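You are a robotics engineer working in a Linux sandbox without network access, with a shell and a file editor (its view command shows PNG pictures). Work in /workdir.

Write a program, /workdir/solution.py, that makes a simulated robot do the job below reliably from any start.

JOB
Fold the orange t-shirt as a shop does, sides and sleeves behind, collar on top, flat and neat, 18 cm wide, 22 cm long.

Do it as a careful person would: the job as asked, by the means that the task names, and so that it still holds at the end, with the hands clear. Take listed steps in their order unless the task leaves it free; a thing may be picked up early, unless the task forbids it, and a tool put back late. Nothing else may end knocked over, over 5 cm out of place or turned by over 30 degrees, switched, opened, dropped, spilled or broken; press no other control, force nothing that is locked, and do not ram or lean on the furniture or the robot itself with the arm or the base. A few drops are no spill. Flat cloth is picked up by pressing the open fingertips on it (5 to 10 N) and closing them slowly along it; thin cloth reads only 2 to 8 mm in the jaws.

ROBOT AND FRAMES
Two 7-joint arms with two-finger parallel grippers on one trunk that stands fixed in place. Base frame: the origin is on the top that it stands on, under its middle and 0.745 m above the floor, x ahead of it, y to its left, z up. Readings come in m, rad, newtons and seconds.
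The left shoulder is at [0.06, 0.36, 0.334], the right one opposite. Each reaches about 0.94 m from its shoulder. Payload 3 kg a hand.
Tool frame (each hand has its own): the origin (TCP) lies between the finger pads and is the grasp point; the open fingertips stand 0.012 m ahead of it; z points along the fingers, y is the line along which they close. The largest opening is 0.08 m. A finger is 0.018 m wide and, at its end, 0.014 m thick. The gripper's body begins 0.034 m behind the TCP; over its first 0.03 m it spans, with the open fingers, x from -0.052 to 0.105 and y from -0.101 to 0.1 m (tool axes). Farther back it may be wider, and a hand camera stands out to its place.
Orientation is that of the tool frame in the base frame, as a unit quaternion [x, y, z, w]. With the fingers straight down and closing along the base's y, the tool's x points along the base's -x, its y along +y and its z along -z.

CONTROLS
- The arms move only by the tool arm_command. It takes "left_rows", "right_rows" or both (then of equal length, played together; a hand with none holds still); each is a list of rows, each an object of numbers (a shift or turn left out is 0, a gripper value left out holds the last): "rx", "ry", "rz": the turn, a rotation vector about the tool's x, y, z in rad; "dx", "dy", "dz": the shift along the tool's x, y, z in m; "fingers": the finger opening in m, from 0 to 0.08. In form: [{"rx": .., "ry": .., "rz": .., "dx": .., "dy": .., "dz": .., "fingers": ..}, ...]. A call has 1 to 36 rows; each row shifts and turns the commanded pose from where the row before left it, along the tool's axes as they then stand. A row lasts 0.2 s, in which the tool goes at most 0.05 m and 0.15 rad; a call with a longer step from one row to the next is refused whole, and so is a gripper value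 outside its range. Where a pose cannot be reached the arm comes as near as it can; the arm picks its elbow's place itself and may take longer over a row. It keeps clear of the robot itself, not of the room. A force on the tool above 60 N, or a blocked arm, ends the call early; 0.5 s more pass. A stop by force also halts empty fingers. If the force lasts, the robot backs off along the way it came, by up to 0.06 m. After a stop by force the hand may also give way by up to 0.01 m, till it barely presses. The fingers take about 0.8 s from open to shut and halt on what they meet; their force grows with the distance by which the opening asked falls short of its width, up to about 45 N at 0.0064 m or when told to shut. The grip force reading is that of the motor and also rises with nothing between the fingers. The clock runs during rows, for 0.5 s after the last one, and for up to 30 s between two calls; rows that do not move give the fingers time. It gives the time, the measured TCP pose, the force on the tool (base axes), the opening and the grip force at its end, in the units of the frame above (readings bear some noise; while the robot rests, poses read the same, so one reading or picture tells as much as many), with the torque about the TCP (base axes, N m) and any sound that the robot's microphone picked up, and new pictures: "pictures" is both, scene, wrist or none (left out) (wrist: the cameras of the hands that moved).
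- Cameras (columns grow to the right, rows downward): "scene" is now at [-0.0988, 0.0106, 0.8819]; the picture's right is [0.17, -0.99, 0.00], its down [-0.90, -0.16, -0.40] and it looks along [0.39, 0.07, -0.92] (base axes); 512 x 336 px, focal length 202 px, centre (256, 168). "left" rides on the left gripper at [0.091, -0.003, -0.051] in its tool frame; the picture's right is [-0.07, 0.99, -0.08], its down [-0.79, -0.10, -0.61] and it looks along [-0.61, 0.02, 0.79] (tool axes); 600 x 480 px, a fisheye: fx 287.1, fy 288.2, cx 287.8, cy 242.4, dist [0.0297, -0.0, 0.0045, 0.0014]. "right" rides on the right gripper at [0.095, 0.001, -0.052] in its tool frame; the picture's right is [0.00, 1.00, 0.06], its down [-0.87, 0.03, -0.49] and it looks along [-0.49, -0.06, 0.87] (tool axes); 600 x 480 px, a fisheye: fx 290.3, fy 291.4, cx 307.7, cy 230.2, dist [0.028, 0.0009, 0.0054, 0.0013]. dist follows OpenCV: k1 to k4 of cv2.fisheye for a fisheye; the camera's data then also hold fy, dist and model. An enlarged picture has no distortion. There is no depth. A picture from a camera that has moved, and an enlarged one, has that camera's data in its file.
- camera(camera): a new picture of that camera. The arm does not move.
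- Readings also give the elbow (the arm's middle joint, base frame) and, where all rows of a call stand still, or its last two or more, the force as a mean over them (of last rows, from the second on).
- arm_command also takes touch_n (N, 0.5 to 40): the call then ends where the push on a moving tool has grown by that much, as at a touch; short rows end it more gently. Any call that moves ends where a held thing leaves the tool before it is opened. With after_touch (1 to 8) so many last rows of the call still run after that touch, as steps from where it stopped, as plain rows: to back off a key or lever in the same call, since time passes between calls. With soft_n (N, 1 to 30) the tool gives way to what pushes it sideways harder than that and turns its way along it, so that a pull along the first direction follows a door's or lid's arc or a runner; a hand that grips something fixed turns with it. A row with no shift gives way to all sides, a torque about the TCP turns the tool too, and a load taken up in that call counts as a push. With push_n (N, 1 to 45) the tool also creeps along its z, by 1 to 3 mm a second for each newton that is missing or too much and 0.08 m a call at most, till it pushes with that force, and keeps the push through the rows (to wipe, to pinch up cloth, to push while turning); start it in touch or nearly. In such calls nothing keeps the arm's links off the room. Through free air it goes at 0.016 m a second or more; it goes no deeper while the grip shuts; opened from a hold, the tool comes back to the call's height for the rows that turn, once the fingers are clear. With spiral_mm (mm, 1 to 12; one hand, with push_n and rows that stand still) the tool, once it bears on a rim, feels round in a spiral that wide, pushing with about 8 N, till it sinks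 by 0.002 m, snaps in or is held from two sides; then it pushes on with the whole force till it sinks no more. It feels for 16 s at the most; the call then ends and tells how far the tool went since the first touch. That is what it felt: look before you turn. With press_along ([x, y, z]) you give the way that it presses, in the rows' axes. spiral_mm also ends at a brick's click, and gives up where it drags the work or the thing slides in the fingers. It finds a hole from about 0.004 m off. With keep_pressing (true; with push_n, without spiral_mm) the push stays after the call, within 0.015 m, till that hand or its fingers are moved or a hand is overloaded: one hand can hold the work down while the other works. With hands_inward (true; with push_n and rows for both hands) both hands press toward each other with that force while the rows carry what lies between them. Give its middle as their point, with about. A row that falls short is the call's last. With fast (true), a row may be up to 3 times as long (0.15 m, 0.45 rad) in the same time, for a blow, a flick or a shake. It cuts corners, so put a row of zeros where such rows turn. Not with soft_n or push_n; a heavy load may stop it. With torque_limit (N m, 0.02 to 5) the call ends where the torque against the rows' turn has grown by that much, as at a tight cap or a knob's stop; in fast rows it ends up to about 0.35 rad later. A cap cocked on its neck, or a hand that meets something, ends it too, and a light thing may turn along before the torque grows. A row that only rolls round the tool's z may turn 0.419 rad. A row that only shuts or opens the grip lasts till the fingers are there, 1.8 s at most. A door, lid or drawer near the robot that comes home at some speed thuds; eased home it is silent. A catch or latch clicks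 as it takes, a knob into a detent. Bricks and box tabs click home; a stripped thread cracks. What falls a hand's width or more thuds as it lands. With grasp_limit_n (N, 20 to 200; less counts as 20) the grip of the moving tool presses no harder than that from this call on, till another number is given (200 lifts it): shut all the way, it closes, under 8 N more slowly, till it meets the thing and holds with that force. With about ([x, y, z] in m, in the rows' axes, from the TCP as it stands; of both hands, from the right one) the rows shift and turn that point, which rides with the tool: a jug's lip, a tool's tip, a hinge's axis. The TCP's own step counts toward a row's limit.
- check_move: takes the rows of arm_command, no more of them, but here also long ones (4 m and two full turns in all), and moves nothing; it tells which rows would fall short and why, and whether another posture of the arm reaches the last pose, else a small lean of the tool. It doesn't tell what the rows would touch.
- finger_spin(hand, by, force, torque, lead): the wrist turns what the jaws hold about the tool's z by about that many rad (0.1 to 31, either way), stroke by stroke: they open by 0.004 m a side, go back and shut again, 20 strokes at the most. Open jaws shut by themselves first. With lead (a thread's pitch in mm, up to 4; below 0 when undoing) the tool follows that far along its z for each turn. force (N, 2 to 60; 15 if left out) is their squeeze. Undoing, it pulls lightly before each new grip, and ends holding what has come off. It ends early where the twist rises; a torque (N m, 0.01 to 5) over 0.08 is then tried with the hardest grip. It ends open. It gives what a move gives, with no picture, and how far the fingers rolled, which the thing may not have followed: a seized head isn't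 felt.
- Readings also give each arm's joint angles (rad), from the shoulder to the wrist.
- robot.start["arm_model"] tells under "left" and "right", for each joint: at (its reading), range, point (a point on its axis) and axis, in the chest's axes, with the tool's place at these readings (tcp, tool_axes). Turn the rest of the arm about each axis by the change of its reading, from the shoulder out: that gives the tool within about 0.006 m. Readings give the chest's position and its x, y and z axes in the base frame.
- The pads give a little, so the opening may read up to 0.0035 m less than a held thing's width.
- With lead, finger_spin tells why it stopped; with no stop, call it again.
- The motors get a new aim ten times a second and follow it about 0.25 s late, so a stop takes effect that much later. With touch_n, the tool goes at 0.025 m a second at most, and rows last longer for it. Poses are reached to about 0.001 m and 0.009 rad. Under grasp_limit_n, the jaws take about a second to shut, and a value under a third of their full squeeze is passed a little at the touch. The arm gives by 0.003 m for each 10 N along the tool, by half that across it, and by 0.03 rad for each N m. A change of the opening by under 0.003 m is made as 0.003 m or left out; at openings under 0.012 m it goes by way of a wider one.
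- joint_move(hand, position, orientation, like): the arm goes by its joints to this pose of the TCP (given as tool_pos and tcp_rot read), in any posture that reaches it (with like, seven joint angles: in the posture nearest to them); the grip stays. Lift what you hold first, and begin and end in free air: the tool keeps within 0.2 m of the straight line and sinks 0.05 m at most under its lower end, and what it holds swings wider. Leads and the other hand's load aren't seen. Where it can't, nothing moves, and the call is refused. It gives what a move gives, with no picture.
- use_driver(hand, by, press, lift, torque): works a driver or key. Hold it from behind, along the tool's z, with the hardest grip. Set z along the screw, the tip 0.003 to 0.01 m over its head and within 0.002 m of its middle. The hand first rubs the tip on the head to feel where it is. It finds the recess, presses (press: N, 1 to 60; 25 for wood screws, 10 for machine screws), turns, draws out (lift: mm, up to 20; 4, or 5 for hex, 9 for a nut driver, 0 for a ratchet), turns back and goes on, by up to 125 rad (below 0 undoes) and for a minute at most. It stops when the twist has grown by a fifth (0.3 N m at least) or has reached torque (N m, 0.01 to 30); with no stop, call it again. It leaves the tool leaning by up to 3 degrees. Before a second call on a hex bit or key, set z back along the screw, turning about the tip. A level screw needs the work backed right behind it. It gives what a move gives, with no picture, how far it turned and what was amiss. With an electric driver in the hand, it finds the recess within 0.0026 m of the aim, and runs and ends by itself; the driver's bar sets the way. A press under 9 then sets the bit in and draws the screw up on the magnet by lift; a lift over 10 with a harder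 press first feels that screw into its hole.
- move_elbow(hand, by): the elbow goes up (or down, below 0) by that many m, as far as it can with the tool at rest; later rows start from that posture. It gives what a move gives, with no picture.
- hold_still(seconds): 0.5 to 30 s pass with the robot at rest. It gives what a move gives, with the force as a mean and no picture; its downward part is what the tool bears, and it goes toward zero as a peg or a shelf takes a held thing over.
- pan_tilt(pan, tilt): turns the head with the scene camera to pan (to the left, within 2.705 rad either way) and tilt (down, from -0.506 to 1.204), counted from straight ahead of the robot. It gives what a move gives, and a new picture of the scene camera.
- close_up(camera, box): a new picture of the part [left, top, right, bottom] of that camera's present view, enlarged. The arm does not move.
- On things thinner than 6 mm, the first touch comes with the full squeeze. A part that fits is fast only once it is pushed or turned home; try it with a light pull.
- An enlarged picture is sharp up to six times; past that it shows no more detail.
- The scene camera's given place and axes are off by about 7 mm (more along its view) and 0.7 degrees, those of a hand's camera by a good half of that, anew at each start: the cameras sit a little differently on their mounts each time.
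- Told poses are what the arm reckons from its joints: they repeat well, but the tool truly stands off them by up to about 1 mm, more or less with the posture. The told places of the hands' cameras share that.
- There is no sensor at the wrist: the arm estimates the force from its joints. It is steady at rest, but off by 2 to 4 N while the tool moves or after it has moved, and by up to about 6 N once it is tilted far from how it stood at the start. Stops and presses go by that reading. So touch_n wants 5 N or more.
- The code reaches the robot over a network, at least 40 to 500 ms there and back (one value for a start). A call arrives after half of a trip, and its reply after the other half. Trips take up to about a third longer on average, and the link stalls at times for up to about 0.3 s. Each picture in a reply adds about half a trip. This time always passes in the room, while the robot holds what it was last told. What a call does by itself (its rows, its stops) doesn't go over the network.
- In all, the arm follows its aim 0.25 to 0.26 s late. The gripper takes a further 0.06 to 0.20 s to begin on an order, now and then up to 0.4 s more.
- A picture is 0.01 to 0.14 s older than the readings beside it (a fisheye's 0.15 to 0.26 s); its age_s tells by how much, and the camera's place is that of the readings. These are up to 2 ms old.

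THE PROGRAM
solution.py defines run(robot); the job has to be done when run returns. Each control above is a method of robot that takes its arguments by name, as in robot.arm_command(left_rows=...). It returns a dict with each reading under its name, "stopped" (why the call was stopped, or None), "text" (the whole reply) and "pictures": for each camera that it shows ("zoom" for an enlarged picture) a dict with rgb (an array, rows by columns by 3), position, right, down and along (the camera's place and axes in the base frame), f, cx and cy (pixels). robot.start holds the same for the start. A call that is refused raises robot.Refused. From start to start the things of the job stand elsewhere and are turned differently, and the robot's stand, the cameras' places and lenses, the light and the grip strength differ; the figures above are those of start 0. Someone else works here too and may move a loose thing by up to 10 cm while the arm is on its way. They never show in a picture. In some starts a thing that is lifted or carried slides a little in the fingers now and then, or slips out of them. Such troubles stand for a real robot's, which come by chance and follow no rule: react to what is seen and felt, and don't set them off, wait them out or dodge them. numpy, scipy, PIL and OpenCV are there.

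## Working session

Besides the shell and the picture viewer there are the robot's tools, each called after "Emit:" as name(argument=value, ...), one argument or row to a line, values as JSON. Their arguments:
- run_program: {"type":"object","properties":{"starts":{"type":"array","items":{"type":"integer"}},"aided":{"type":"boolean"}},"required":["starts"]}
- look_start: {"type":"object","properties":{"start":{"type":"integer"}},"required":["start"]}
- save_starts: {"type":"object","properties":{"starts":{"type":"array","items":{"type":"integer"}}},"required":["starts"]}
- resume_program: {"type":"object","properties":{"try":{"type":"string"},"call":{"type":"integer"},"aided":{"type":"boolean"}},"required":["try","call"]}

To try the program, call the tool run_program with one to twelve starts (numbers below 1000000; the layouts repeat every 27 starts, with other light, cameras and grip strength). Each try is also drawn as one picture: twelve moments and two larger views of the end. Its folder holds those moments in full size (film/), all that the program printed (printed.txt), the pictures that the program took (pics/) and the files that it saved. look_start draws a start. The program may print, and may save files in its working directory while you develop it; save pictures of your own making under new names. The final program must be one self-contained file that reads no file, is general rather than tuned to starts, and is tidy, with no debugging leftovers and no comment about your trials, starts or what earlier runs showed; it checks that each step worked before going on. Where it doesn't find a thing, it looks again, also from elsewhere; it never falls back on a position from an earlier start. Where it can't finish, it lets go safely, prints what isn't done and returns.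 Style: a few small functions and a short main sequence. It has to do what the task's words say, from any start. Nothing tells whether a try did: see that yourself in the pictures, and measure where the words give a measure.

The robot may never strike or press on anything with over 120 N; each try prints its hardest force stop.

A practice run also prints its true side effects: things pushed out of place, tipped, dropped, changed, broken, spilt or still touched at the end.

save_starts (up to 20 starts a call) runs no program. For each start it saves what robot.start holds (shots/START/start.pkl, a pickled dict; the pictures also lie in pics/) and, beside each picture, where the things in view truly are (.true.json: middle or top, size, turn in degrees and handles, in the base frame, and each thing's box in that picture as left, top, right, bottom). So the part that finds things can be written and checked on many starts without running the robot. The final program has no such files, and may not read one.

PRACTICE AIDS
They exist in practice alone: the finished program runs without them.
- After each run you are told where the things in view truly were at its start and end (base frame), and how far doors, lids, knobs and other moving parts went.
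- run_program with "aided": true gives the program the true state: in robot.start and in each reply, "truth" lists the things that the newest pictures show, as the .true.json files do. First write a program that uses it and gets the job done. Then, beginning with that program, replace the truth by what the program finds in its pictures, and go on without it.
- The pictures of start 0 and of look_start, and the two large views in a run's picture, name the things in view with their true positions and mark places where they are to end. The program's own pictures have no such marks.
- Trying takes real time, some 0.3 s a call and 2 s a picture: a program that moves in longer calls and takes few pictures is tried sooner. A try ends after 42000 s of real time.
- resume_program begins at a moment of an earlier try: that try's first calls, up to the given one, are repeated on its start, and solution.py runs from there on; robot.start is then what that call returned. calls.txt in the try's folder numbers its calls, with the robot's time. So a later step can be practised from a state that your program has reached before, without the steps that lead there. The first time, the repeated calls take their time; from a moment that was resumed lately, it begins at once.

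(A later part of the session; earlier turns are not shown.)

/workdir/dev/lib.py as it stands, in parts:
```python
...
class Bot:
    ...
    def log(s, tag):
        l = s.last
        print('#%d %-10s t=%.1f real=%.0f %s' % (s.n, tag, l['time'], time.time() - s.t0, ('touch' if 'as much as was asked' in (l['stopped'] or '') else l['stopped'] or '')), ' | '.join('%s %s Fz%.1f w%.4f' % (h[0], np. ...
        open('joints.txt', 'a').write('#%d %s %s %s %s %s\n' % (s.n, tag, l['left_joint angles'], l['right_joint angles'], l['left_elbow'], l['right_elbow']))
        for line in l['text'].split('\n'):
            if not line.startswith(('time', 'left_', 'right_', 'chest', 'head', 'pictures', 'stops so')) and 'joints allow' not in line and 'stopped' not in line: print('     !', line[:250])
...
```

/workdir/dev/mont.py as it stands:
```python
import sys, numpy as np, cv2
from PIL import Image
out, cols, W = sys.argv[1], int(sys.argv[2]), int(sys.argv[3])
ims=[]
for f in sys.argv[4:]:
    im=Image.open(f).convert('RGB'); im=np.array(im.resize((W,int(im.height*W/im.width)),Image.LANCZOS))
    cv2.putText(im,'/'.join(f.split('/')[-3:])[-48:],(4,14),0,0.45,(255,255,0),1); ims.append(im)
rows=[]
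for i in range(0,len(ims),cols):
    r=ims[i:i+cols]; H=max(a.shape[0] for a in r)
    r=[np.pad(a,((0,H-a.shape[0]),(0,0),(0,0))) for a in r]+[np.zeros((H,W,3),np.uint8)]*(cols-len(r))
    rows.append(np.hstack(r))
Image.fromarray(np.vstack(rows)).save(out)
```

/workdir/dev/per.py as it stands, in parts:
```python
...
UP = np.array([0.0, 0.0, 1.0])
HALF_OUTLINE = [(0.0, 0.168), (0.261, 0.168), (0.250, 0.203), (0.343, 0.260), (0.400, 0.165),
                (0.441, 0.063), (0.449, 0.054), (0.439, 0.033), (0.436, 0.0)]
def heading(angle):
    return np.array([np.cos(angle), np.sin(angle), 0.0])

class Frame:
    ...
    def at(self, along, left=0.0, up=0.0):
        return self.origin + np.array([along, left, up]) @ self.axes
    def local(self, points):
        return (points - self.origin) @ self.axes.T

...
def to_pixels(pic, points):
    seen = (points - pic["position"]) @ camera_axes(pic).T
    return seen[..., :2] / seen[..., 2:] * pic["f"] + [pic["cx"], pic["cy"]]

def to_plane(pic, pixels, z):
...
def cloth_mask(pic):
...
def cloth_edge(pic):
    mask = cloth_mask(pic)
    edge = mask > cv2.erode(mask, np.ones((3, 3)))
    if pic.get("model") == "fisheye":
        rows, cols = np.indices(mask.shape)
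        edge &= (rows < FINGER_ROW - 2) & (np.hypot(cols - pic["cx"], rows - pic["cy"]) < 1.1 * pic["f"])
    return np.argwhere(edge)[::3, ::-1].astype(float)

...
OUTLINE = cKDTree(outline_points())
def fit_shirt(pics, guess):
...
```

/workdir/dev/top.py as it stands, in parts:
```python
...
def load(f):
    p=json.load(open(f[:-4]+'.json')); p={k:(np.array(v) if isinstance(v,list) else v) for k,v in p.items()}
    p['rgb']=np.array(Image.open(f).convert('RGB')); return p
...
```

```bash
cd /workdir && ls runs/012_start11 runs/012_start11/pics runs/012_start11/film && cat runs/012_start11/printed.txt | cut -c1-400 && nproc && free -g
```

```text
runs/012_start11:
calls.txt
film
film.png
joints.txt
pics
printed.txt
solution.py

runs/012_start11/film:
00_28s.png
01_31s.png
02_38s.png
03_44s.png
04_51s.png
05_57s.png
06_57s.png
07_69s.png
08_74s.png
09_80s.png
10_88s.png
11_88s.png

runs/012_start11/pics:
012_left.json
012_left.png
012_right.json
012_right.png
012_scene.json
012_scene.png
014_left.json
014_left.png
014_right.json
014_right.png
021_left.json
021_left.png
021_right.json
021_right.png
022_scene.json
022_scene.png
023_zoom.json
023_zoom.png
024_left.json
024_left.png
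024_right.json
024_right.png
031_left.json
031_left.png
031_right.json
031_right.png
032_left.json
032_left.png
032_right.json
032_right.png
034_left.json
034_left.png
034_right.json
034_right.png
035_left.json
035_left.png
035_right.json
035_right.png
039_left.json
039_left.png
039_right.json
039_right.png
042_zoom.json
042_zoom.png
#1 carry      t=33.7 real=13  l [ 0.607 -0.03   0.368] Fz0.9 w0.0038 | r [ 0.206 -0.031  0.368] Fz-1.6 w0.0037
    own [[0.187, -0.039, 0.118], [0.192, -0.042, 0.3], [0.543, -0.045, 0.209], [0.529, -0.014, 0.023]] neck [0.617, -0.033, 0.274] top 0.367 corners [[0.633, -0.029, 0.328], [0.191, -0.024, 0.308], [0.188, -0.051, 0.116], [0.633, -0.035, 0.22]]
[0.6, 0.9, 0.9] [-0.9, -0.4, -1.6]
#2 lay        t=37.7 real=38  l [0.606 0.22  0.158] Fz1.4 w0.0038 | r [0.206 0.22  0.157] Fz-0.2 w0.0037
    own [[0.189, 0.081, -0.001], [0.192, 0.2, 0.091], [0.544, 0.162, 0.011], [0.515, -0.003, -0.001]] neck [0.618, 0.204, 0.068] top 0.157 corners [[0.633, 0.223, 0.119], [0.193, 0.227, 0.134], [0.19, 0.077, 0.01], [0.524, 0.005, 0.0]]
#3 back       t=39.9 real=50  l [0.605 0.154 0.182] Fz0.7 w0.0038 | r [0.207 0.155 0.183] Fz-1.5 w0.0037
    own [[0.189, 0.081, -0.001], [0.192, 0.145, 0.115], [0.545, 0.142, 0.023], [0.515, -0.003, -0.001]] neck [0.618, 0.157, 0.09] top 0.182 corners [[0.636, 0.16, 0.036], [0.191, 0.162, 0.1], [0.19, 0.077, 0.01], [0.524, 0.005, 0.0]]
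#4 back       t=43.6 real=74  l [ 0.606 -0.006  0.031] Fz2.2 w0.0038 | r [ 0.206 -0.005  0.031] Fz-0.3 w0.0037
    own [[0.191, 0.072, -0.001], [0.196, 0.02, -0.001], [0.543, 0.124, 0.008], [0.514, -0.01, -0.001]] neck [0.617, 0.071, 0.0] top 0.03 corners [[0.621, 0.142, 0.007], [0.188, 0.149, 0.006], [0.194, -0.012, 0.008], [0.612, -0.005, 0.018]]
#5 open       t=45.1 real=82  l [ 0.606 -0.006  0.031] Fz2.3 w0.0248 | r [ 0.206 -0.005  0.031] Fz0.0 w0.0247
#6 off        t=46.3 real=88  l [ 0.606 -0.015  0.081] Fz-0.3 w0.0248 | r [ 0.207 -0.015  0.082] Fz-1.4 w0.0247
#7 up         t=47.8 real=90  l [ 0.606 -0.015  0.231] Fz1.6 w0.0248 | r [ 0.206 -0.015  0.231] Fz-1.5 w0.0247
#8 park       t=51.4 real=92  l [0.449 0.519 0.28 ] Fz3.1 w0.0248 | r [ 0.42  -0.361  0.36 ] Fz-1.6 w0.0247
#9 zoom {'name': 'orange t-shirt', 'centre': [0.42, 0.065, 0.005], 'corners': [[0.621, 0.144, 0.007], [0.188, 0.149, 0.006], [0.195, -0.024, 0.011], [0.606, -0.018, 0.007]], 'top_z': 0.02, 'own_corners': [[0.192, 0.072, -0.001], [0.196, 0.02, -0.001], [0.543, 0.125, 0.008], [0.514, -0.01, -0.001]], 'lies_open': 0.51, 'neck': [0.618, 0.072, 0.0]}
[ 0.1915  0.0625 -0.002 ] 0.0011848335687872377
#10 above      t=55.0 real=96  l [0.427 0.13  0.198] Fz1.3 w0.0398 | r [ 0.427 -0.005  0.198] Fz-0.4 w0.0397
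#11 near       t=56.6 real=97  l [0.427 0.129 0.033] Fz1.8 w0.0398 | r [ 0.428 -0.005  0.034] Fz-0.9 w0.0397
#12 touch      t=58.7 real=108 touch l [0.427 0.129 0.016] Fz4.5 w0.0398 | r [ 0.428 -0.005  0.033] Fz-0.9 w0.0397
#13 touch      t=60.7 real=122 touch l [0.427 0.129 0.016] Fz2.9 w0.0398 | r [ 0.428 -0.005  0.015] Fz2.0 w0.0397
#14 pinch      t=68.8 real=197  l [0.428 0.129 0.016] Fz6.9 w0.0065 | r [ 0.428 -0.004  0.014] Fz6.8 w0.0048
#15 lift       t=71.4 real=222  l [0.48  0.132 0.125] Fz-0.1 w0.0065 | r [ 0.481 -0.006  0.125] Fz-2.2 w0.0047
    own [[0.323, 0.078, -0.001], [0.326, 0.027, -0.001], [0.525, 0.124, 0.018], [0.473, 0.002, 0.007]] neck [0.595, 0.073, 0.0] top 0.128 corners [[0.602, 0.142, 0.006], [0.323, 0.156, 0.005], [0.32, -0.015, 0.001], [0.586, -0.016, 0.006]]
#16 lift       t=74.2 real=245  l [0.552 0.131 0.259] Fz-0.4 w0.0065 | r [ 0.552 -0.005  0.258] Fz-2.1 w0.0047
    own [[0.537, 0.088, 0.022], [0.543, -0.002, 0.031], [0.571, 0.12, 0.141], [0.552, 0.007, 0.135]] neck [0.578, 0.074, 0.069] top 0.261 corners [[0.592, 0.153, 0.074], [0.515, 0.145, 0.03], [0.516, -0.024, 0.046], [0.585, -0.019, 0.095]]
#17 lay        t=77.3 real=270  l [0.431 0.13  0.128] Fz1.6 w0.0065 | r [ 0.432 -0.005  0.128] Fz-0.8 w0.0047
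    own [[0.549, 0.092, 0.001], [0.535, 0.002, -0.001], [0.475, 0.121, 0.018], [0.461, 0.018, 0.013]] neck [0.546, 0.076, 0.002] top 0.131 corners [[0.54, 0.155, 0.005], [0.416, 0.155, 0.058], [0.412, -0.018, 0.065], [0.541, -0.009, 0.023]]
#18 lay        t=80.1 real=296  l [0.326 0.13  0.038] Fz1.1 w0.0065 | r [ 0.326 -0.005  0.038] Fz0.1 w0.0047
    own [[0.524, 0.097, 0.002], [0.511, -0.001, 0.011], [0.434, 0.12, 0.013], [0.427, 0.016, 0.007]] neck [0.505, 0.077, 0.006] top 0.043 corners [[0.509, 0.153, 0.007], [0.323, 0.155, 0.027], [0.323, -0.016, 0.013], [0.503, -0.031, 0.011]]
#19 open       t=81.7 real=307  l [0.326 0.129 0.038] Fz1.1 w0.0305 | r [ 0.326 -0.005  0.038] Fz0.2 w0.0298
#20 off        t=83.0 real=313  l [0.317 0.129 0.088] Fz-1.0 w0.0305 | r [ 0.317 -0.005  0.087] Fz-0.7 w0.0298
#21 up         t=84.2 real=316  l [0.317 0.13  0.208] Fz0.2 w0.0305 | r [ 0.317 -0.005  0.208] Fz-0.1 w0.0298
#22 park       t=87.8 real=318  l [0.448 0.52  0.281] Fz0.1 w0.0305 | r [ 0.42  -0.36   0.359] Fz-1.3 w0.0298
#23 zoom {'name': 'orange t-shirt', 'centre': [0.402, 0.067, 0.011], 'corners': [[0.508, 0.154, 0.007], [0.316, 0.154, 0.025], [0.315, -0.017, 0.021], [0.503, -0.031, 0.011]], 'top_z': 0.035, 'own_corners': [[0.524, 0.098, 0.002], [0.511, 0.0, 0.011], [0.435, 0.12, 0.012], [0.428, 0.016, 0.007]], 'lies_open': 0.26, 'neck': [0.506, 0.078, 0.006]}
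2
               total        used        free      shared  buff/cache   available
Mem:               3           0           3           0           0           3
Swap:              0           0           0
```

View /workdir/start0/pics/000_scene.png

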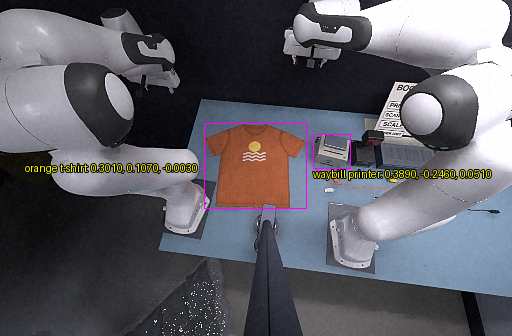

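View /workdir/runs/012_start11/film.png

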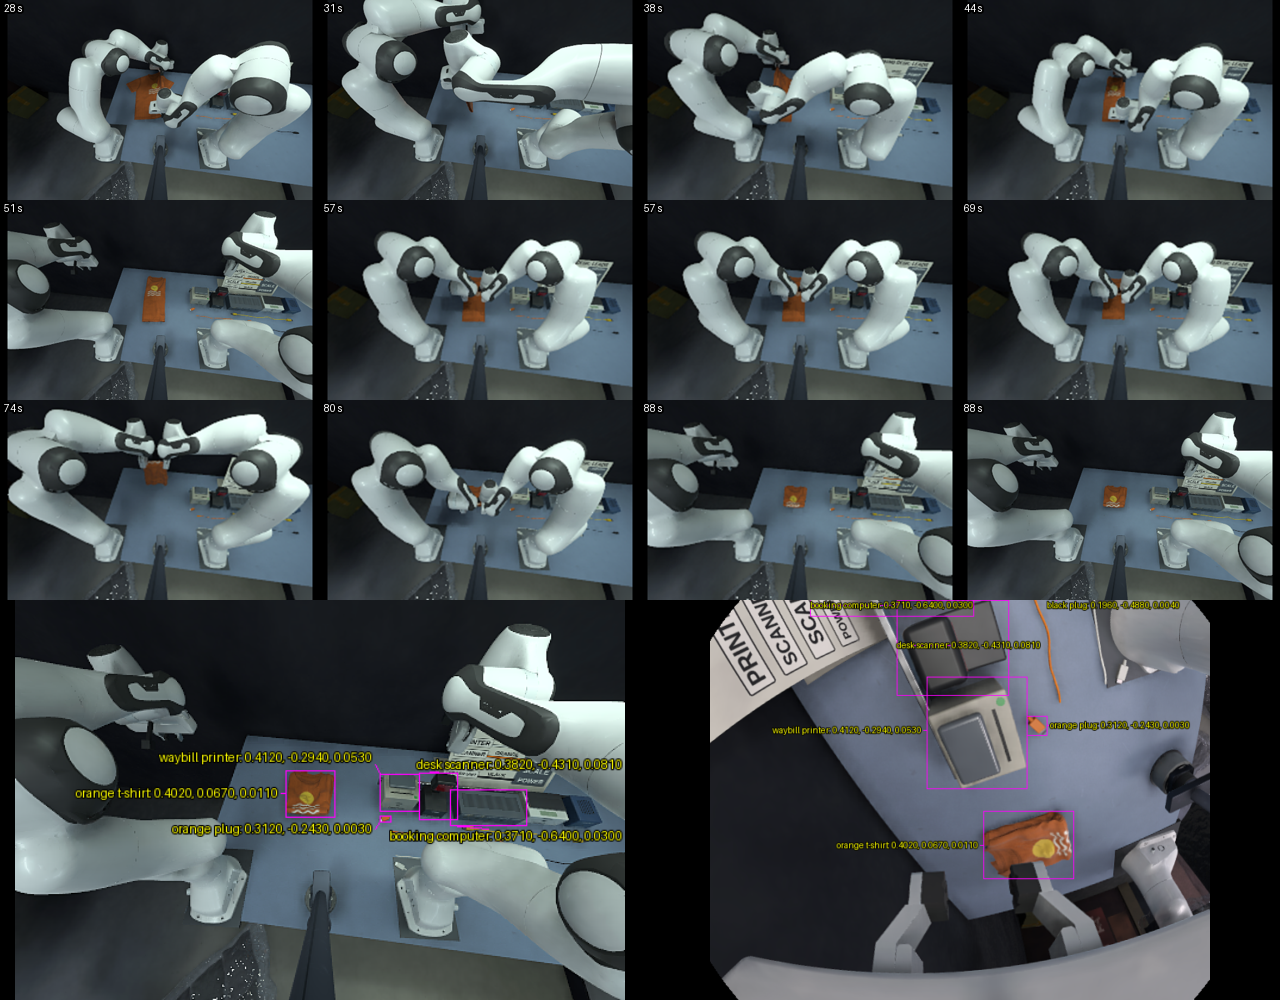

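```bash
cd /workdir && python3 dev/mont.py dev/m.png 2 700 runs/012_start11/pics/023_zoom.png runs/012_start11/pics/042_zoom.png runs/012_start11/pics/039_left.png runs/012_start11/pics/039_right.png
```

```text
(no output)
```

View /workdir/dev/m.png

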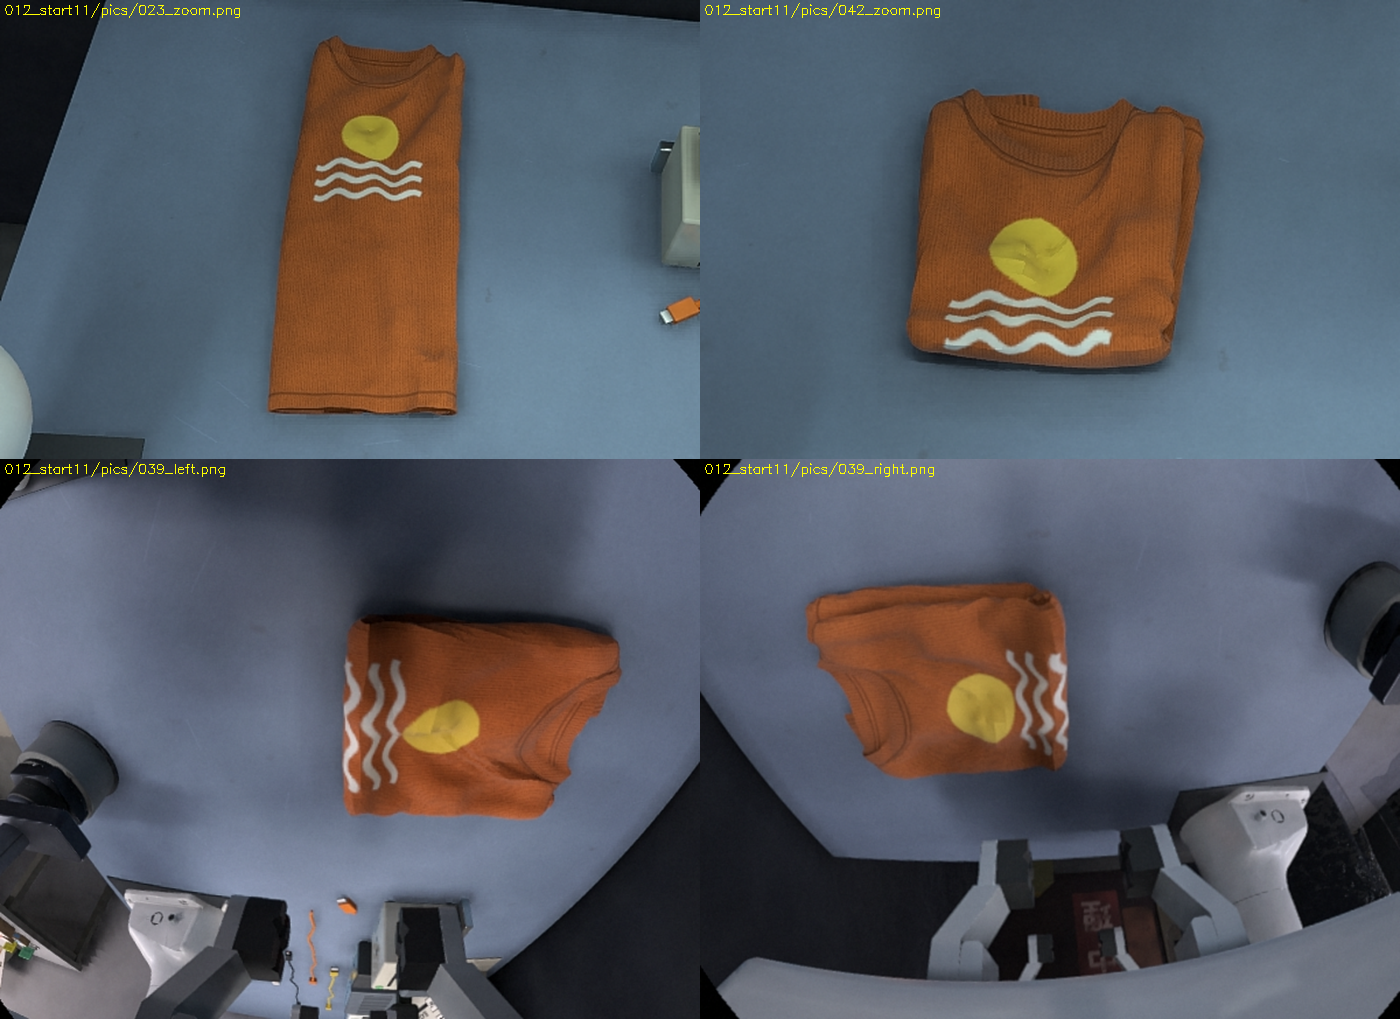

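```bash
cd /workdir && sed -i 's/(0.261, 0.168), (0.250/(0.266, 0.163), (0.250/' dev/per.py && cat > dev/t2.py <<'EOF'
import sys,glob,time; sys.path.insert(0,'/workdir/dev')
from top import *
from per import *
def tf(sh):
    c=np.array(sh['own_corners']); hem=(c[0]+c[1])/2; d=c[3]-c[2]+c[0]-c[1]
    return Frame(*hem,np.arctan2(d[1],d[0])-np.pi/2)
can=np.zeros((1100,1200,3),np.uint8)
def px(p): return np.stack([(0.3-p[:,1])/0.0005,(0.5-p[:,0])/0.0005],1).astype(int)
for R in sorted(glob.glob('runs/014_*')):
    T=tf([t for t in json.load(open(R+'/truth2.json')) if 'shirt' in t['name']][0])
    a,b=[load(f) for f in sorted(glob.glob(R+'/pics/*left.png'))[-2:]]
    Fs=[]
    def show(name,F,q): print(R[-7:],name,'H',np.round(1000*T.local(F.at(0.014,-0.08))-[14,-80,0],1),'S',np.round(1000*T.local(F.at(0.418,-0.08))-[418,-80,0],1),'ang %.1f q %.2f'%(np.degrees(F.angle-T.angle),q))
    for name,pics in (('pi  ',[a]),('0   ',[b]),('both',[a,b])):
        F,q=fit_shirt(pics,Frame(*(T.origin+[0.03,0.03,0]),T.angle+0.1)); Fs.append(F); show(name,F,q)
        if name!='both':
            for p in px(F.local(to_plane(pics[0],cloth_edge(pics[0]),F.origin[2]))): cv2.circle(can,tuple(map(int,p)),1,{'pi  ':(90,90,255),'0   ':(255,80,0)}[name],-1)
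    show('avg ',Frame(*(Fs[0].origin+Fs[1].origin)/2,(Fs[0].angle+Fs[1].angle)/2),0)
for p in px(OUTLINE.data): can[p[1],p[0]]=255
Image.fromarray(can).save('dev/m.png')
EOF
python3 dev/t2.py
```

```text
start29 pi   H [0.3 6.6 0.4] S [0.3 7.6 0.4] ang 0.1 q 1.00
start29 0    H [-3.5 -7.7 -2.2] S [-3.5 -5.4 -2.2] ang 0.3 q 1.00
start29 both H [-1.4 -5.1 -3.8] S [-1.4 -1.  -3.8] ang 0.6 q 0.79
start29 avg  H [-1.6 -0.5 -0.9] S [-1.6  1.1 -0.9] ang 0.2 q 0.00
start33 pi   H [ 3.7  1.8 -1. ] S [ 3.7  0.2 -1. ] ang -0.2 q 1.00
start33 0    H [-8.5 -1.5 -4.9] S [-8.5 -2.6 -4.9] ang -0.2 q 1.00
start33 both H [-5.  -0.6 -6.5] S [-5.   0.3 -6.5] ang 0.1 q 0.79
start33 avg  H [-2.4  0.1 -3. ] S [-2.4 -1.2 -3. ] ang -0.2 q 0.00
start35 pi   H [-1.   0.7 -3.8] S [-1.   3.5 -3.8] ang 0.4 q 1.00
start35 0    H [-2.2 -4.2 -7.2] S [-2.2 -1.4 -7.2] ang 0.4 q 1.00
start35 both H [-1.6 -2.5 -6.5] S [-1.6  0.7 -6.5] ang 0.5 q 1.00
start35 avg  H [-1.6 -1.8 -5.5] S [-1.6  1.  -5.5] ang 0.4 q 0.00
start39 pi   H [-9.4  5.5  1.1] S [-9.4  4.1  1.1] ang -0.2 q 1.00
start39 0    H [ 5.  -2.9 -4.1] S [ 4.9 -5.6 -4.1] ang -0.4 q 1.00
start39 both H [-6.3  0.2  6.5] S [-6.3  2.1  6.5] ang 0.3 q 0.83
start39 avg  H [-2.2  1.3 -1.5] S [-2.2 -0.7 -1.5] ang -0.3 q 0.00
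start42 pi   H [ 2.3  5.  18.6] S [ 2.3  7.  18.6] ang 0.3 q 1.00
start42 0    H [-5.5 -6.5 15.1] S [-5.5 -4.3 15.1] ang 0.3 q 1.00
start42 both H [-1.2 -5.2 12.7] S [-1.2  2.4 12.7] ang 1.1 q 0.80
start42 avg  H [-1.6 -0.8 16.8] S [-1.6  1.3 16.8] ang 0.3 q 0.00
start45 pi   H [-5.2  2.6  1.2] S [-5.2  5.1  1.2] ang 0.4 q 1.00
start45 0    H [ 2.1 -5.3 -4. ] S [ 2.1 -3.9 -4. ] ang 0.2 q 1.00
start45 both H [-3.6 -1.9  1.7] S [-3.6  0.8  1.7] ang 0.4 q 0.95
start45 avg  H [-1.6 -1.4 -1.4] S [-1.6  0.6 -1.4] ang 0.3 q 0.00
start51 pi   H [-1.6 -0.3  6.6] S [-1.6  2.8  6.6] ang 0.4 q 1.00
start51 0    H [-0.5 -2.4  3.3] S [-0.5 -0.4  3.3] ang 0.3 q 1.00
start51 both H [-1.7 -1.4  5.4] S [-1.7  1.2  5.4] ang 0.4 q 1.00
start51 avg  H [-1.1 -1.3  5. ] S [-1.1  1.2  5. ] ang 0.4 q 0.00
start53 pi   H [-4.8 -1.   3.2] S [-4.8 -0.5  3.2] ang 0.1 q 1.00
start53 0    H [ 2.5 -1.7  0.2] S [ 2.5 -0.5  0.2] ang 0.2 q 1.00
start53 both H [-3.  -1.5  4.3] S [-3.  -0.8  4.3] ang 0.1 q 1.00
start53 avg  H [-1.1 -1.4  1.7] S [-1.1 -0.5  1.7] ang 0.1 q 0.00
```

View /workdir/dev/m.png

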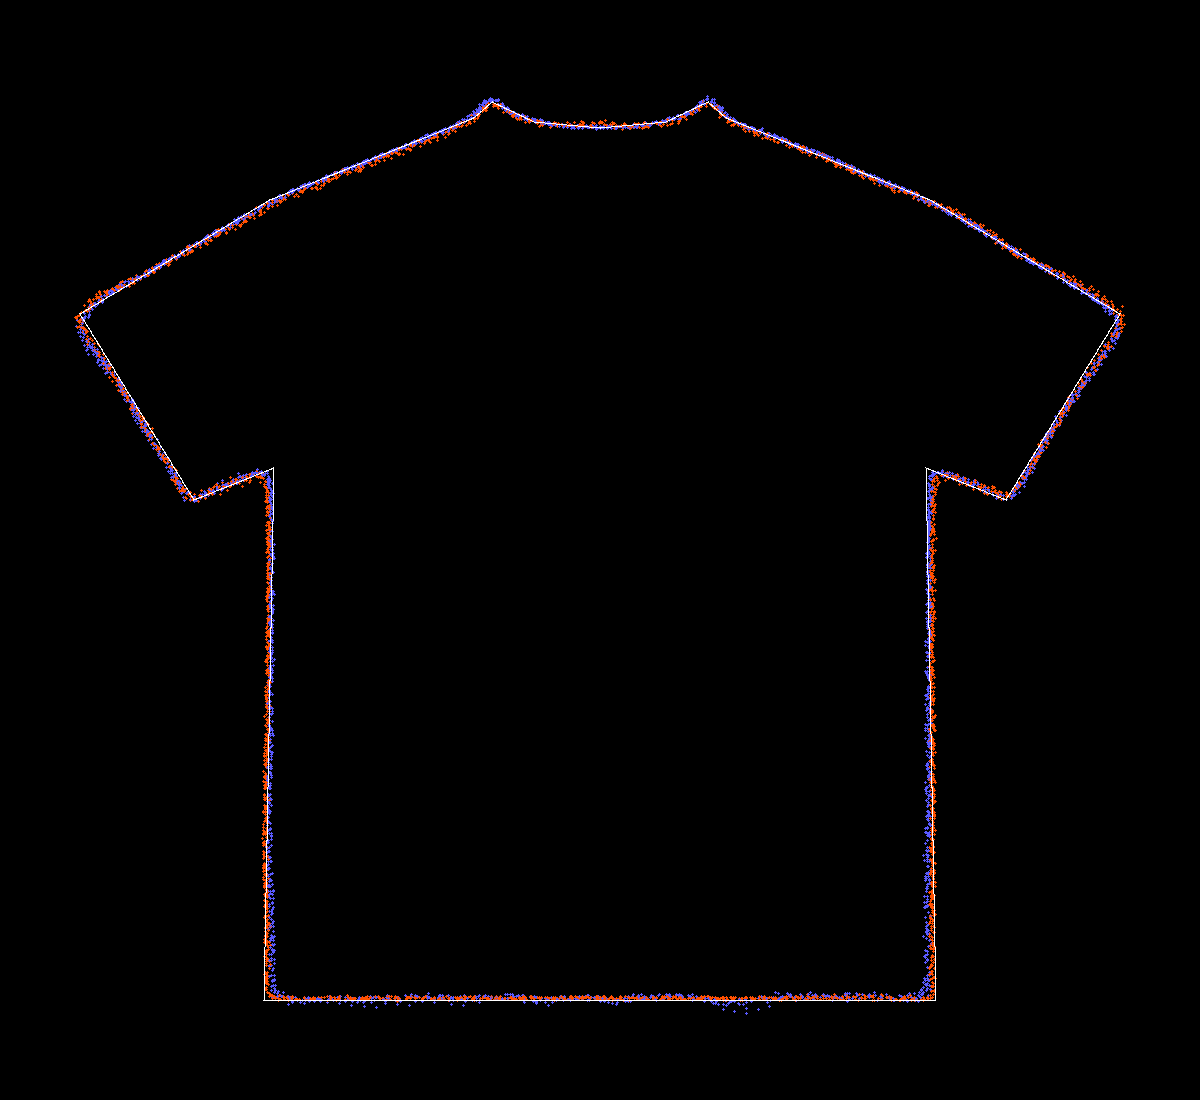

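```bash
cd /workdir && python3 - <<'EOF'
import json,glob,numpy as np
for R in sorted(glob.glob('runs/01[34]_*')):
    sh=[t for t in json.load(open(R+'/truth.json')) if 'shirt' in t['name']][0]
    c=np.array(sh['own_corners']); hem=(c[0]+c[1])/2
    j=json.load(open(sorted(glob.glob(R+'/pics/*left.json'))[-1]))
    print(R, 'hem %.4f sleeves %.4f len %.4f'%(np.linalg.norm(c[0]-c[1]),np.linalg.norm(c[2]-c[3]),np.linalg.norm(sh['neck']-hem)), sh['top_z'], j['f'], j['position'])
EOF
python3 dev/mont.py dev/m.png 4 450 runs/014_start{29,33,42,45}/pics/004_left.png runs/014_start{29,33,42,45}/pics/007_left.png runs/014_start{35,39,51,53}/pics/004_left.png runs/014_start{35,39,51,53}/pics/007_left.png
```

```text
runs/013_start29 hem 0.3331 sleeves 0.5051 len 0.4351 0.0 297.0 [0.5269, 0.0458, 0.2399]
runs/013_start33 hem 0.3335 sleeves 0.5043 len 0.4346 0.004 284.6 [0.5245, 0.151, 0.2469]
runs/013_start35 hem 0.3325 sleeves 0.5053 len 0.4346 0.004 298.4 [0.4164, 0.0258, 0.2444]
runs/013_start38 hem 0.3331 sleeves 0.5047 len 0.4349 0.006 267.9 [0.5661, 0.0688, 0.2488]
runs/013_start45 hem 0.3331 sleeves 0.5051 len 0.4351 0.001 283.0 [0.4585, 0.2092, 0.244]
runs/013_start53 hem 0.3330 sleeves 0.5050 len 0.4345 0.001 294.0 [0.3897, 0.0343, 0.242]
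runs/014_start29 hem 0.3331 sleeves 0.5051 len 0.4351 0.0 297.0 [0.1451, 0.084, 0.4198]
runs/014_start33 hem 0.3335 sleeves 0.5043 len 0.4346 0.004 284.6 [0.3089, 0.1815, 0.4194]
runs/014_start35 hem 0.3325 sleeves 0.5053 len 0.4346 0.004 298.4 [0.2273, 0.0882, 0.42]
runs/014_start39 hem 0.3335 sleeves 0.5048 len 0.4346 0.004 283.3 [0.2682, 0.1786, 0.4209]
runs/014_start42 hem 0.3331 sleeves 0.5047 len 0.4347 0.001 275.4 [0.2872, 0.1115, 0.4219]
runs/014_start45 hem 0.3331 sleeves 0.5051 len 0.4351 0.001 283.0 [0.2485, 0.2482, 0.4212]
runs/014_start51 hem 0.3326 sleeves 0.5046 len 0.4347 0.006 276.4 [0.3115, 0.2127, 0.4193]
runs/014_start53 hem 0.3330 sleeves 0.5050 len 0.4345 0.001 294.0 [0.1795, 0.0746, 0.4185]
```

View /workdir/dev/m.png

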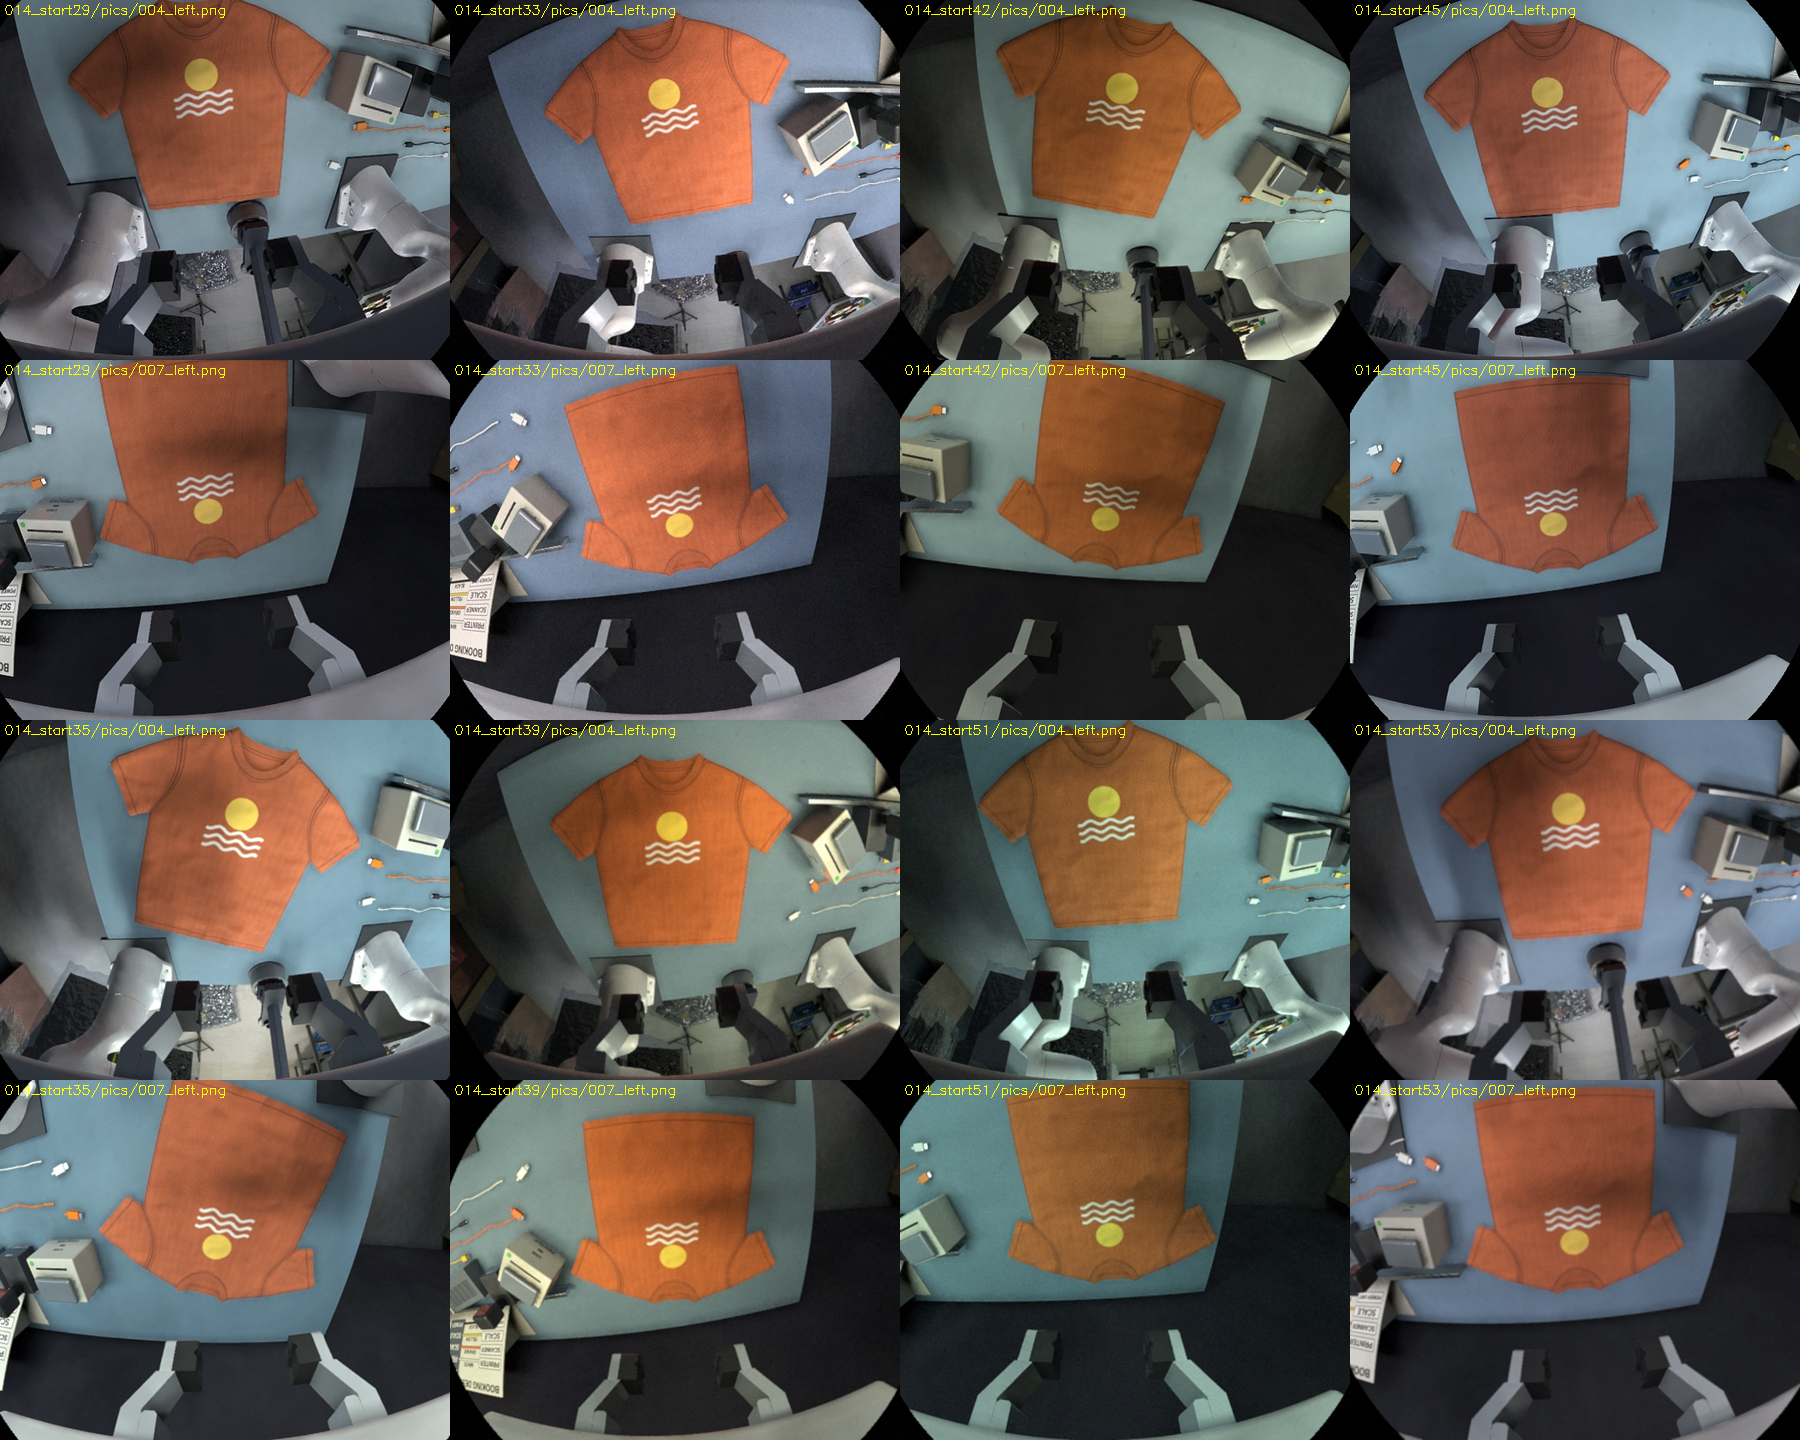

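```bash
cd /workdir && ls shots/0 shots/0/pics && python3 - <<'EOF'
import json,glob,pickle,sys,numpy as np
sys.path.insert(0,'dev')
from per import *
print([t for t in json.load(open(glob.glob('shots/0/pics/*scene*.true.json')[0])) if 'printer' in t['name']])
for s in range(27):
    ts={}
    for f in glob.glob(f'shots/{s}/pics/*.true.json'):
        for t in json.load(open(f)): ts[t['name']]=t
    d=pickle.load(open(f'shots/{s}/start.pkl','rb'))
    sh=ts['orange t-shirt']; c=np.array(sh['own_corners']); hem=(c[0]+c[1])/2; dd=c[3]-c[2]+c[0]-c[1]
    F=Frame(*hem,np.arctan2(dd[1],dd[0])-np.pi/2)
    pr=ts.get('waybill printer')
    p=''
    if pr:
        m=np.array(pr.get('middle',pr.get('centre'))); sz=pr['size']; a=np.radians(pr.get('turn',pr.get('turn_deg',pr.get('yaw_deg',0))))
        cs=np.array([m+i*sz[0]/2*heading(a)+j*sz[1]/2*heading(a+np.pi/2) for i in(-1,1) for j in(-1,1)])
        k=cs[:,1].argmax(); p='pr ymax %.3f @x %.2f  gap %.3f'%(cs[k,1],cs[k,0],F.at(0.343,-0.26)[1]-cs[k,1])
    print(s,'ang %5.1f'%np.degrees(F.angle),'H',np.round(F.at(0.014,-0.08)[:2],3),'S',np.round(F.at(0.418,-0.08)[:2],3),'tipy %.3f'%F.at(0.343,-0.26)[1],p,'L',np.round(d['left_tool_pos'],2),'R',np.round(d['right_tool_pos'],2))
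EOF
```

```text
shots/0:
pics
start.pkl

shots/0/pics:
000_left.json
000_left.png
000_left.true.json
000_right.json
000_right.png
000_right.true.json
000_scene.json
000_scene.png
000_scene.true.jsonTraceback (most recent call last):
  File "<stdin>", line 4, in <module>
TypeError: string indices must be integers, not 'str'
```

```bash
cd /workdir && cat shots/0/pics/000_scene.true.json | tr -d ' \n' | cut -c1-1200
```

```text
{"time_s":0.0,"things":[{"name":"oranget-shirt","centre":[0.301,0.107,-0.003],"corners":[[0.376,0.374,-0.002],[0.046,0.237,-0.003],[0.097,-0.092,-0.003],[0.452,-0.125,-0.002]],"top_z":0.003,"own_corners":[[0.046,0.237,-0.003],[0.097,-0.092,-0.003],[0.452,-0.125,-0.002],[0.376,0.374,-0.002]],"lies_open":1.0,"neck":[0.501,0.138,-0.003],"box":[204,123,306,208]},{"name":"waybillprinter","centre":[0.389,-0.246,0.051],"size":[0.13,0.11,0.111],"yaw":-96.0,"tilt":0,"foot_top_z":[-0.005,0.106],"box":[313,134,350,168]}]}
```

```bash
cd /workdir && cat > dev/t3.py <<'EOF'
import json,glob,pickle,sys,numpy as np
sys.path.insert(0,'dev')
from per import *
from scipy.stats import siegelslopes
for s in range(27):
    ts={}
    for f in glob.glob(f'shots/{s}/pics/*.true.json'):
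        for t in json.load(open(f))['things']: ts[t['name']]=t
    d=pickle.load(open(f'shots/{s}/start.pkl','rb'))
    sh=ts['orange t-shirt']; c=np.array(sh['own_corners']); hem=(c[0]+c[1])/2; dd=c[3]-c[2]+c[0]-c[1]
    F=Frame(*hem,np.arctan2(dd[1],dd[0])-np.pi/2)
    pr=ts.get('waybill printer')
    p=''
    if pr:
        m=np.array(pr['centre']); sz=pr['size']; a=np.radians(pr['yaw'])
        cs=np.array([m+i*sz[0]/2*heading(a)+j*sz[1]/2*heading(a+np.pi/2) for i in(-1,1) for j in(-1,1)])
        k=cs[:,1].argmax(); p='pr %.3f@%.2f gap %.3f'%(cs[k,1],cs[k,0],F.at(0.343,-0.26)[1]-cs[k,1])
    pic=d['pictures']['scene']; g=cv2.GaussianBlur(pic['rgb'].max(2).astype(np.float32),(0,0),0.7)
    G,_=fit_shirt([pic],F) if False else (F,0)
    xs=np.arange(F.at(0.3)[0],0.95,0.002); E=[]
    for y in F.at(0.3)[1]+np.linspace(-0.2,0.2,21):
        uv=to_pixels(pic,np.stack([xs,0*xs+y,0*xs+hem[2]],1)).astype(np.float32); v=cv2.remap(g,uv[None,:,0],uv[None,:,1],1)[0]
        E.append((y,xs[np.argmax(v<0.55*np.median(v[:60]))]))
    E=np.array(E); k,b=siegelslopes(E[:,1],E[:,0]); S=F.at(0.418,-0.08)
    print('%2d'%s,'ang %5.1f'%np.degrees(F.angle),'H %.3f %.3f'%tuple(F.at(0.014,-0.08)[:2]),'S %.3f %.3f'%tuple(S[:2]),'tipy %.3f'%F.at(0.343,-0.26)[1],p,'wall %.3f %4.1f Sgap %.3f'%(b+k*0.1,-np.degrees(k),b+k*S[1]-S[0]),'L',np.round(d['left_tool_pos'],2),'R',np.round(d['right_tool_pos'],2))
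EOF
python3 dev/t3.py
```

```text
 0 ang   8.7 H 0.097 -0.004 S 0.497 0.057 tipy -0.132 pr -0.176@0.34 gap 0.043 wall 0.666  2.5 Sgap 0.172 L [0.43 0.52 0.27] R [ 0.6  -0.06  0.33]
 1 ang   8.0 H 0.117 -0.017 S 0.517 0.039 tipy -0.149 pr -0.212@0.47 gap 0.063 wall 0.687 -0.0 Sgap 0.170 L [0.54 0.44 0.25] R [ 0.6  -0.04  0.26]
 2 ang   1.0 H 0.076 0.004 S 0.480 0.010 tipy -0.171 pr -0.165@0.31 gap -0.005 wall 0.617 -6.2 Sgap 0.127 L [0.49 0.38 0.33] R [ 0.55 -0.03  0.25]
 3 ang   2.5 H 0.154 -0.003 S 0.558 0.015 tipy -0.169 pr -0.188@0.40 gap 0.020 wall 0.757 -4.9 Sgap 0.192 L [0.53 0.46 0.28] R [ 0.53 -0.06  0.32]
 4 ang  -9.3 H 0.160 0.027 S 0.558 -0.039 tipy -0.204 pr -0.227@0.40 gap 0.023 wall 0.793 -7.4 Sgap 0.216 L [0.48 0.32 0.29] R [ 0.52 -0.05  0.26]
 5 ang  -7.6 H 0.200 0.100 S 0.601 0.046 tipy -0.122 pr -0.136@0.39 gap 0.014 wall 0.712  0.7 Sgap 0.112 L [0.45 0.48 0.32] R [0.54 0.02 0.32]
 6 ang   8.3 H 0.259 0.069 S 0.659 0.127 tipy -0.062 pr -0.050@0.47 gap -0.012 wall 0.756  7.5 Sgap 0.093 L [0.39 0.46 0.27] R [0.52 0.06 0.33]
 7 ang -11.3 H 0.196 0.071 S 0.592 -0.008 tipy -0.170 pr -0.210@0.37 gap 0.040 wall 0.736 -4.4 Sgap 0.136 L [0.49 0.32 0.32] R [ 0.61 -0.13  0.26]
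 8 ang -20.3 H 0.141 0.093 S 0.520 -0.047 tipy -0.190 pr -0.211@0.40 gap 0.022 wall 0.756 -5.7 Sgap 0.221 L [0.48 0.37 0.28] R [ 0.6  -0.12  0.33]
 9 ang   4.3 H 0.182 -0.031 S 0.585 -0.000 tipy -0.185 pr -0.204@0.36 gap 0.019 wall 0.739 -9.3 Sgap 0.137 L [0.56 0.37 0.25] R [ 0.63 -0.1   0.3 ]
10 ang  -0.4 H 0.113 -0.020 S 0.517 -0.023 tipy -0.202 pr -0.220@0.45 gap 0.018 wall 0.718 -4.1 Sgap 0.192 L [0.53 0.39 0.25] R [ 0.61 -0.06  0.33]
11 ang   4.7 H 0.236 0.001 S 0.639 0.034 tipy -0.151 pr -0.225@0.36 gap 0.074 wall 0.724 -4.3 Sgap 0.081 L [0.53 0.41 0.25] R [ 0.51 -0.06  0.27]
12 ang  -3.1 H 0.201 0.109 S 0.604 0.087 tipy -0.089 pr -0.087@0.48 gap -0.002 wall 0.759  3.0 Sgap 0.156 L [0.45 0.5  0.33] R [0.65 0.05 0.25]
13 ang   8.5 H 0.174 0.003 S 0.574 0.063 tipy -0.126 pr -0.219@0.31 gap 0.093 wall 0.657 -5.7 Sgap 0.079 L [0.51 0.44 0.26] R [ 0.48 -0.02  0.31]
14 ang   4.9 H 0.152 -0.002 S 0.555 0.033 tipy -0.153 pr -0.180@0.46 gap 0.028 wall 0.735 -3.6 Sgap 0.176 L [0.49 0.42 0.29] R [ 0.67 -0.07  0.31]
15 ang -10.0 H 0.209 0.074 S 0.607 0.003 tipy -0.161 pr -0.197@0.33 gap 0.036 wall 0.666 -1.4 Sgap 0.057 L [0.51 0.42 0.28] R [ 0.63 -0.16  0.26]
16 ang   6.7 H 0.130 -0.025 S 0.531 0.022 tipy -0.166 pr -0.198@0.40 gap 0.032 wall 0.676  5.3 Sgap 0.153 L [0.57 0.4  0.32] R [ 0.63 -0.07  0.32]
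17 ang  12.5 H 0.199 0.000 S 0.594 0.088 tipy -0.104 pr -0.161@0.47 gap 0.057 wall 0.721 -0.0 Sgap 0.128 L [0.45 0.5  0.32] R [ 0.56 -0.05  0.28]
18 ang   1.3 H 0.183 0.166 S 0.587 0.175 tipy -0.007 pr -0.087@0.36 gap 0.080 wall 0.714  4.6 Sgap 0.121 L [0.43 0.52 0.33] R [0.52 0.04 0.33]
19 ang  -8.0 H 0.163 0.073 S 0.563 0.017 tipy -0.151 pr -0.204@0.37 gap 0.053 wall 0.752 -5.7 Sgap 0.181 L [0.49 0.46 0.27] R [ 0.48 -0.08  0.24]
20 ang  -1.8 H 0.229 0.066 S 0.633 0.053 tipy -0.124 pr -0.159@0.35 gap 0.034 wall 0.697 -12.9 Sgap 0.053 L [0.49 0.46 0.3 ] R [ 0.54 -0.04  0.29]
21 ang  -4.9 H 0.237 0.100 S 0.639 0.065 tipy -0.108 pr -0.197@0.37 gap 0.089 wall 0.721 -6.6 Sgap 0.078 L [0.48 0.47 0.28] R [ 0.62 -0.03  0.32]
22 ang  -6.4 H 0.211 0.068 S 0.612 0.023 tipy -0.147 pr -0.186@0.39 gap 0.039 wall 0.718 -1.8 Sgap 0.104 L [0.46 0.47 0.34] R [ 0.57 -0.01  0.25]
23 ang   1.9 H 0.240 0.102 S 0.644 0.115 tipy -0.067 pr -0.136@0.40 gap 0.069 wall 0.733  2.6 Sgap 0.089 L [0.5  0.44 0.29] R [ 0.65 -0.08  0.31]
24 ang   5.8 H 0.250 0.108 S 0.652 0.149 tipy -0.038 pr -0.139@0.52 gap 0.101 wall 0.721  5.2 Sgap 0.064 L [0.38 0.4  0.24] R [ 0.57 -0.03  0.27]
25 ang   2.9 H 0.174 -0.003 S 0.577 0.018 tipy -0.166 pr -0.233@0.33 gap 0.068 wall 0.664 -1.7 Sgap 0.085 L [0.49 0.34 0.25] R [ 0.6  -0.05  0.31]
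26 ang   0.5 H 0.109 -0.004 S 0.513 -0.001 tipy -0.181 pr -0.192@0.28 gap 0.011 wall 0.568  7.0 Sgap 0.067 L [0.45 0.5  0.34] R [ 0.52 -0.05  0.29]
```

```bash
cd /workdir && cat > dev/t4.py <<'EOF'
import sys,glob,time; sys.path.insert(0,'/workdir/dev')
from top import *
from per import *
ims=[]
for R in sorted(glob.glob('runs/014_*')):
    pic=load(sorted(glob.glob(R+'/pics/*left.png'))[-1])
    L=np.log(cv2.GaussianBlur(pic['rgb'].astype(np.float32),(0,0),1.0)+10)
    g=cv2.morphologyEx(L,cv2.MORPH_GRADIENT,np.ones((5,5))).max(2)
    g[cv2.dilate(cloth_mask(pic),np.ones((13,13)))>0]=0
    im=pic['rgb'].copy()//2; im[g>0.15]=(0,0,255); im[g>0.25]=(0,255,0); im[g>0.6]=(255,0,0)
    ims.append(im[:360])
Image.fromarray(np.vstack([np.hstack(ims[i:i+2]) for i in range(0,8,2)])).save('dev/m.png')
EOF
python3 dev/t4.py
```

```text
(no output)
```

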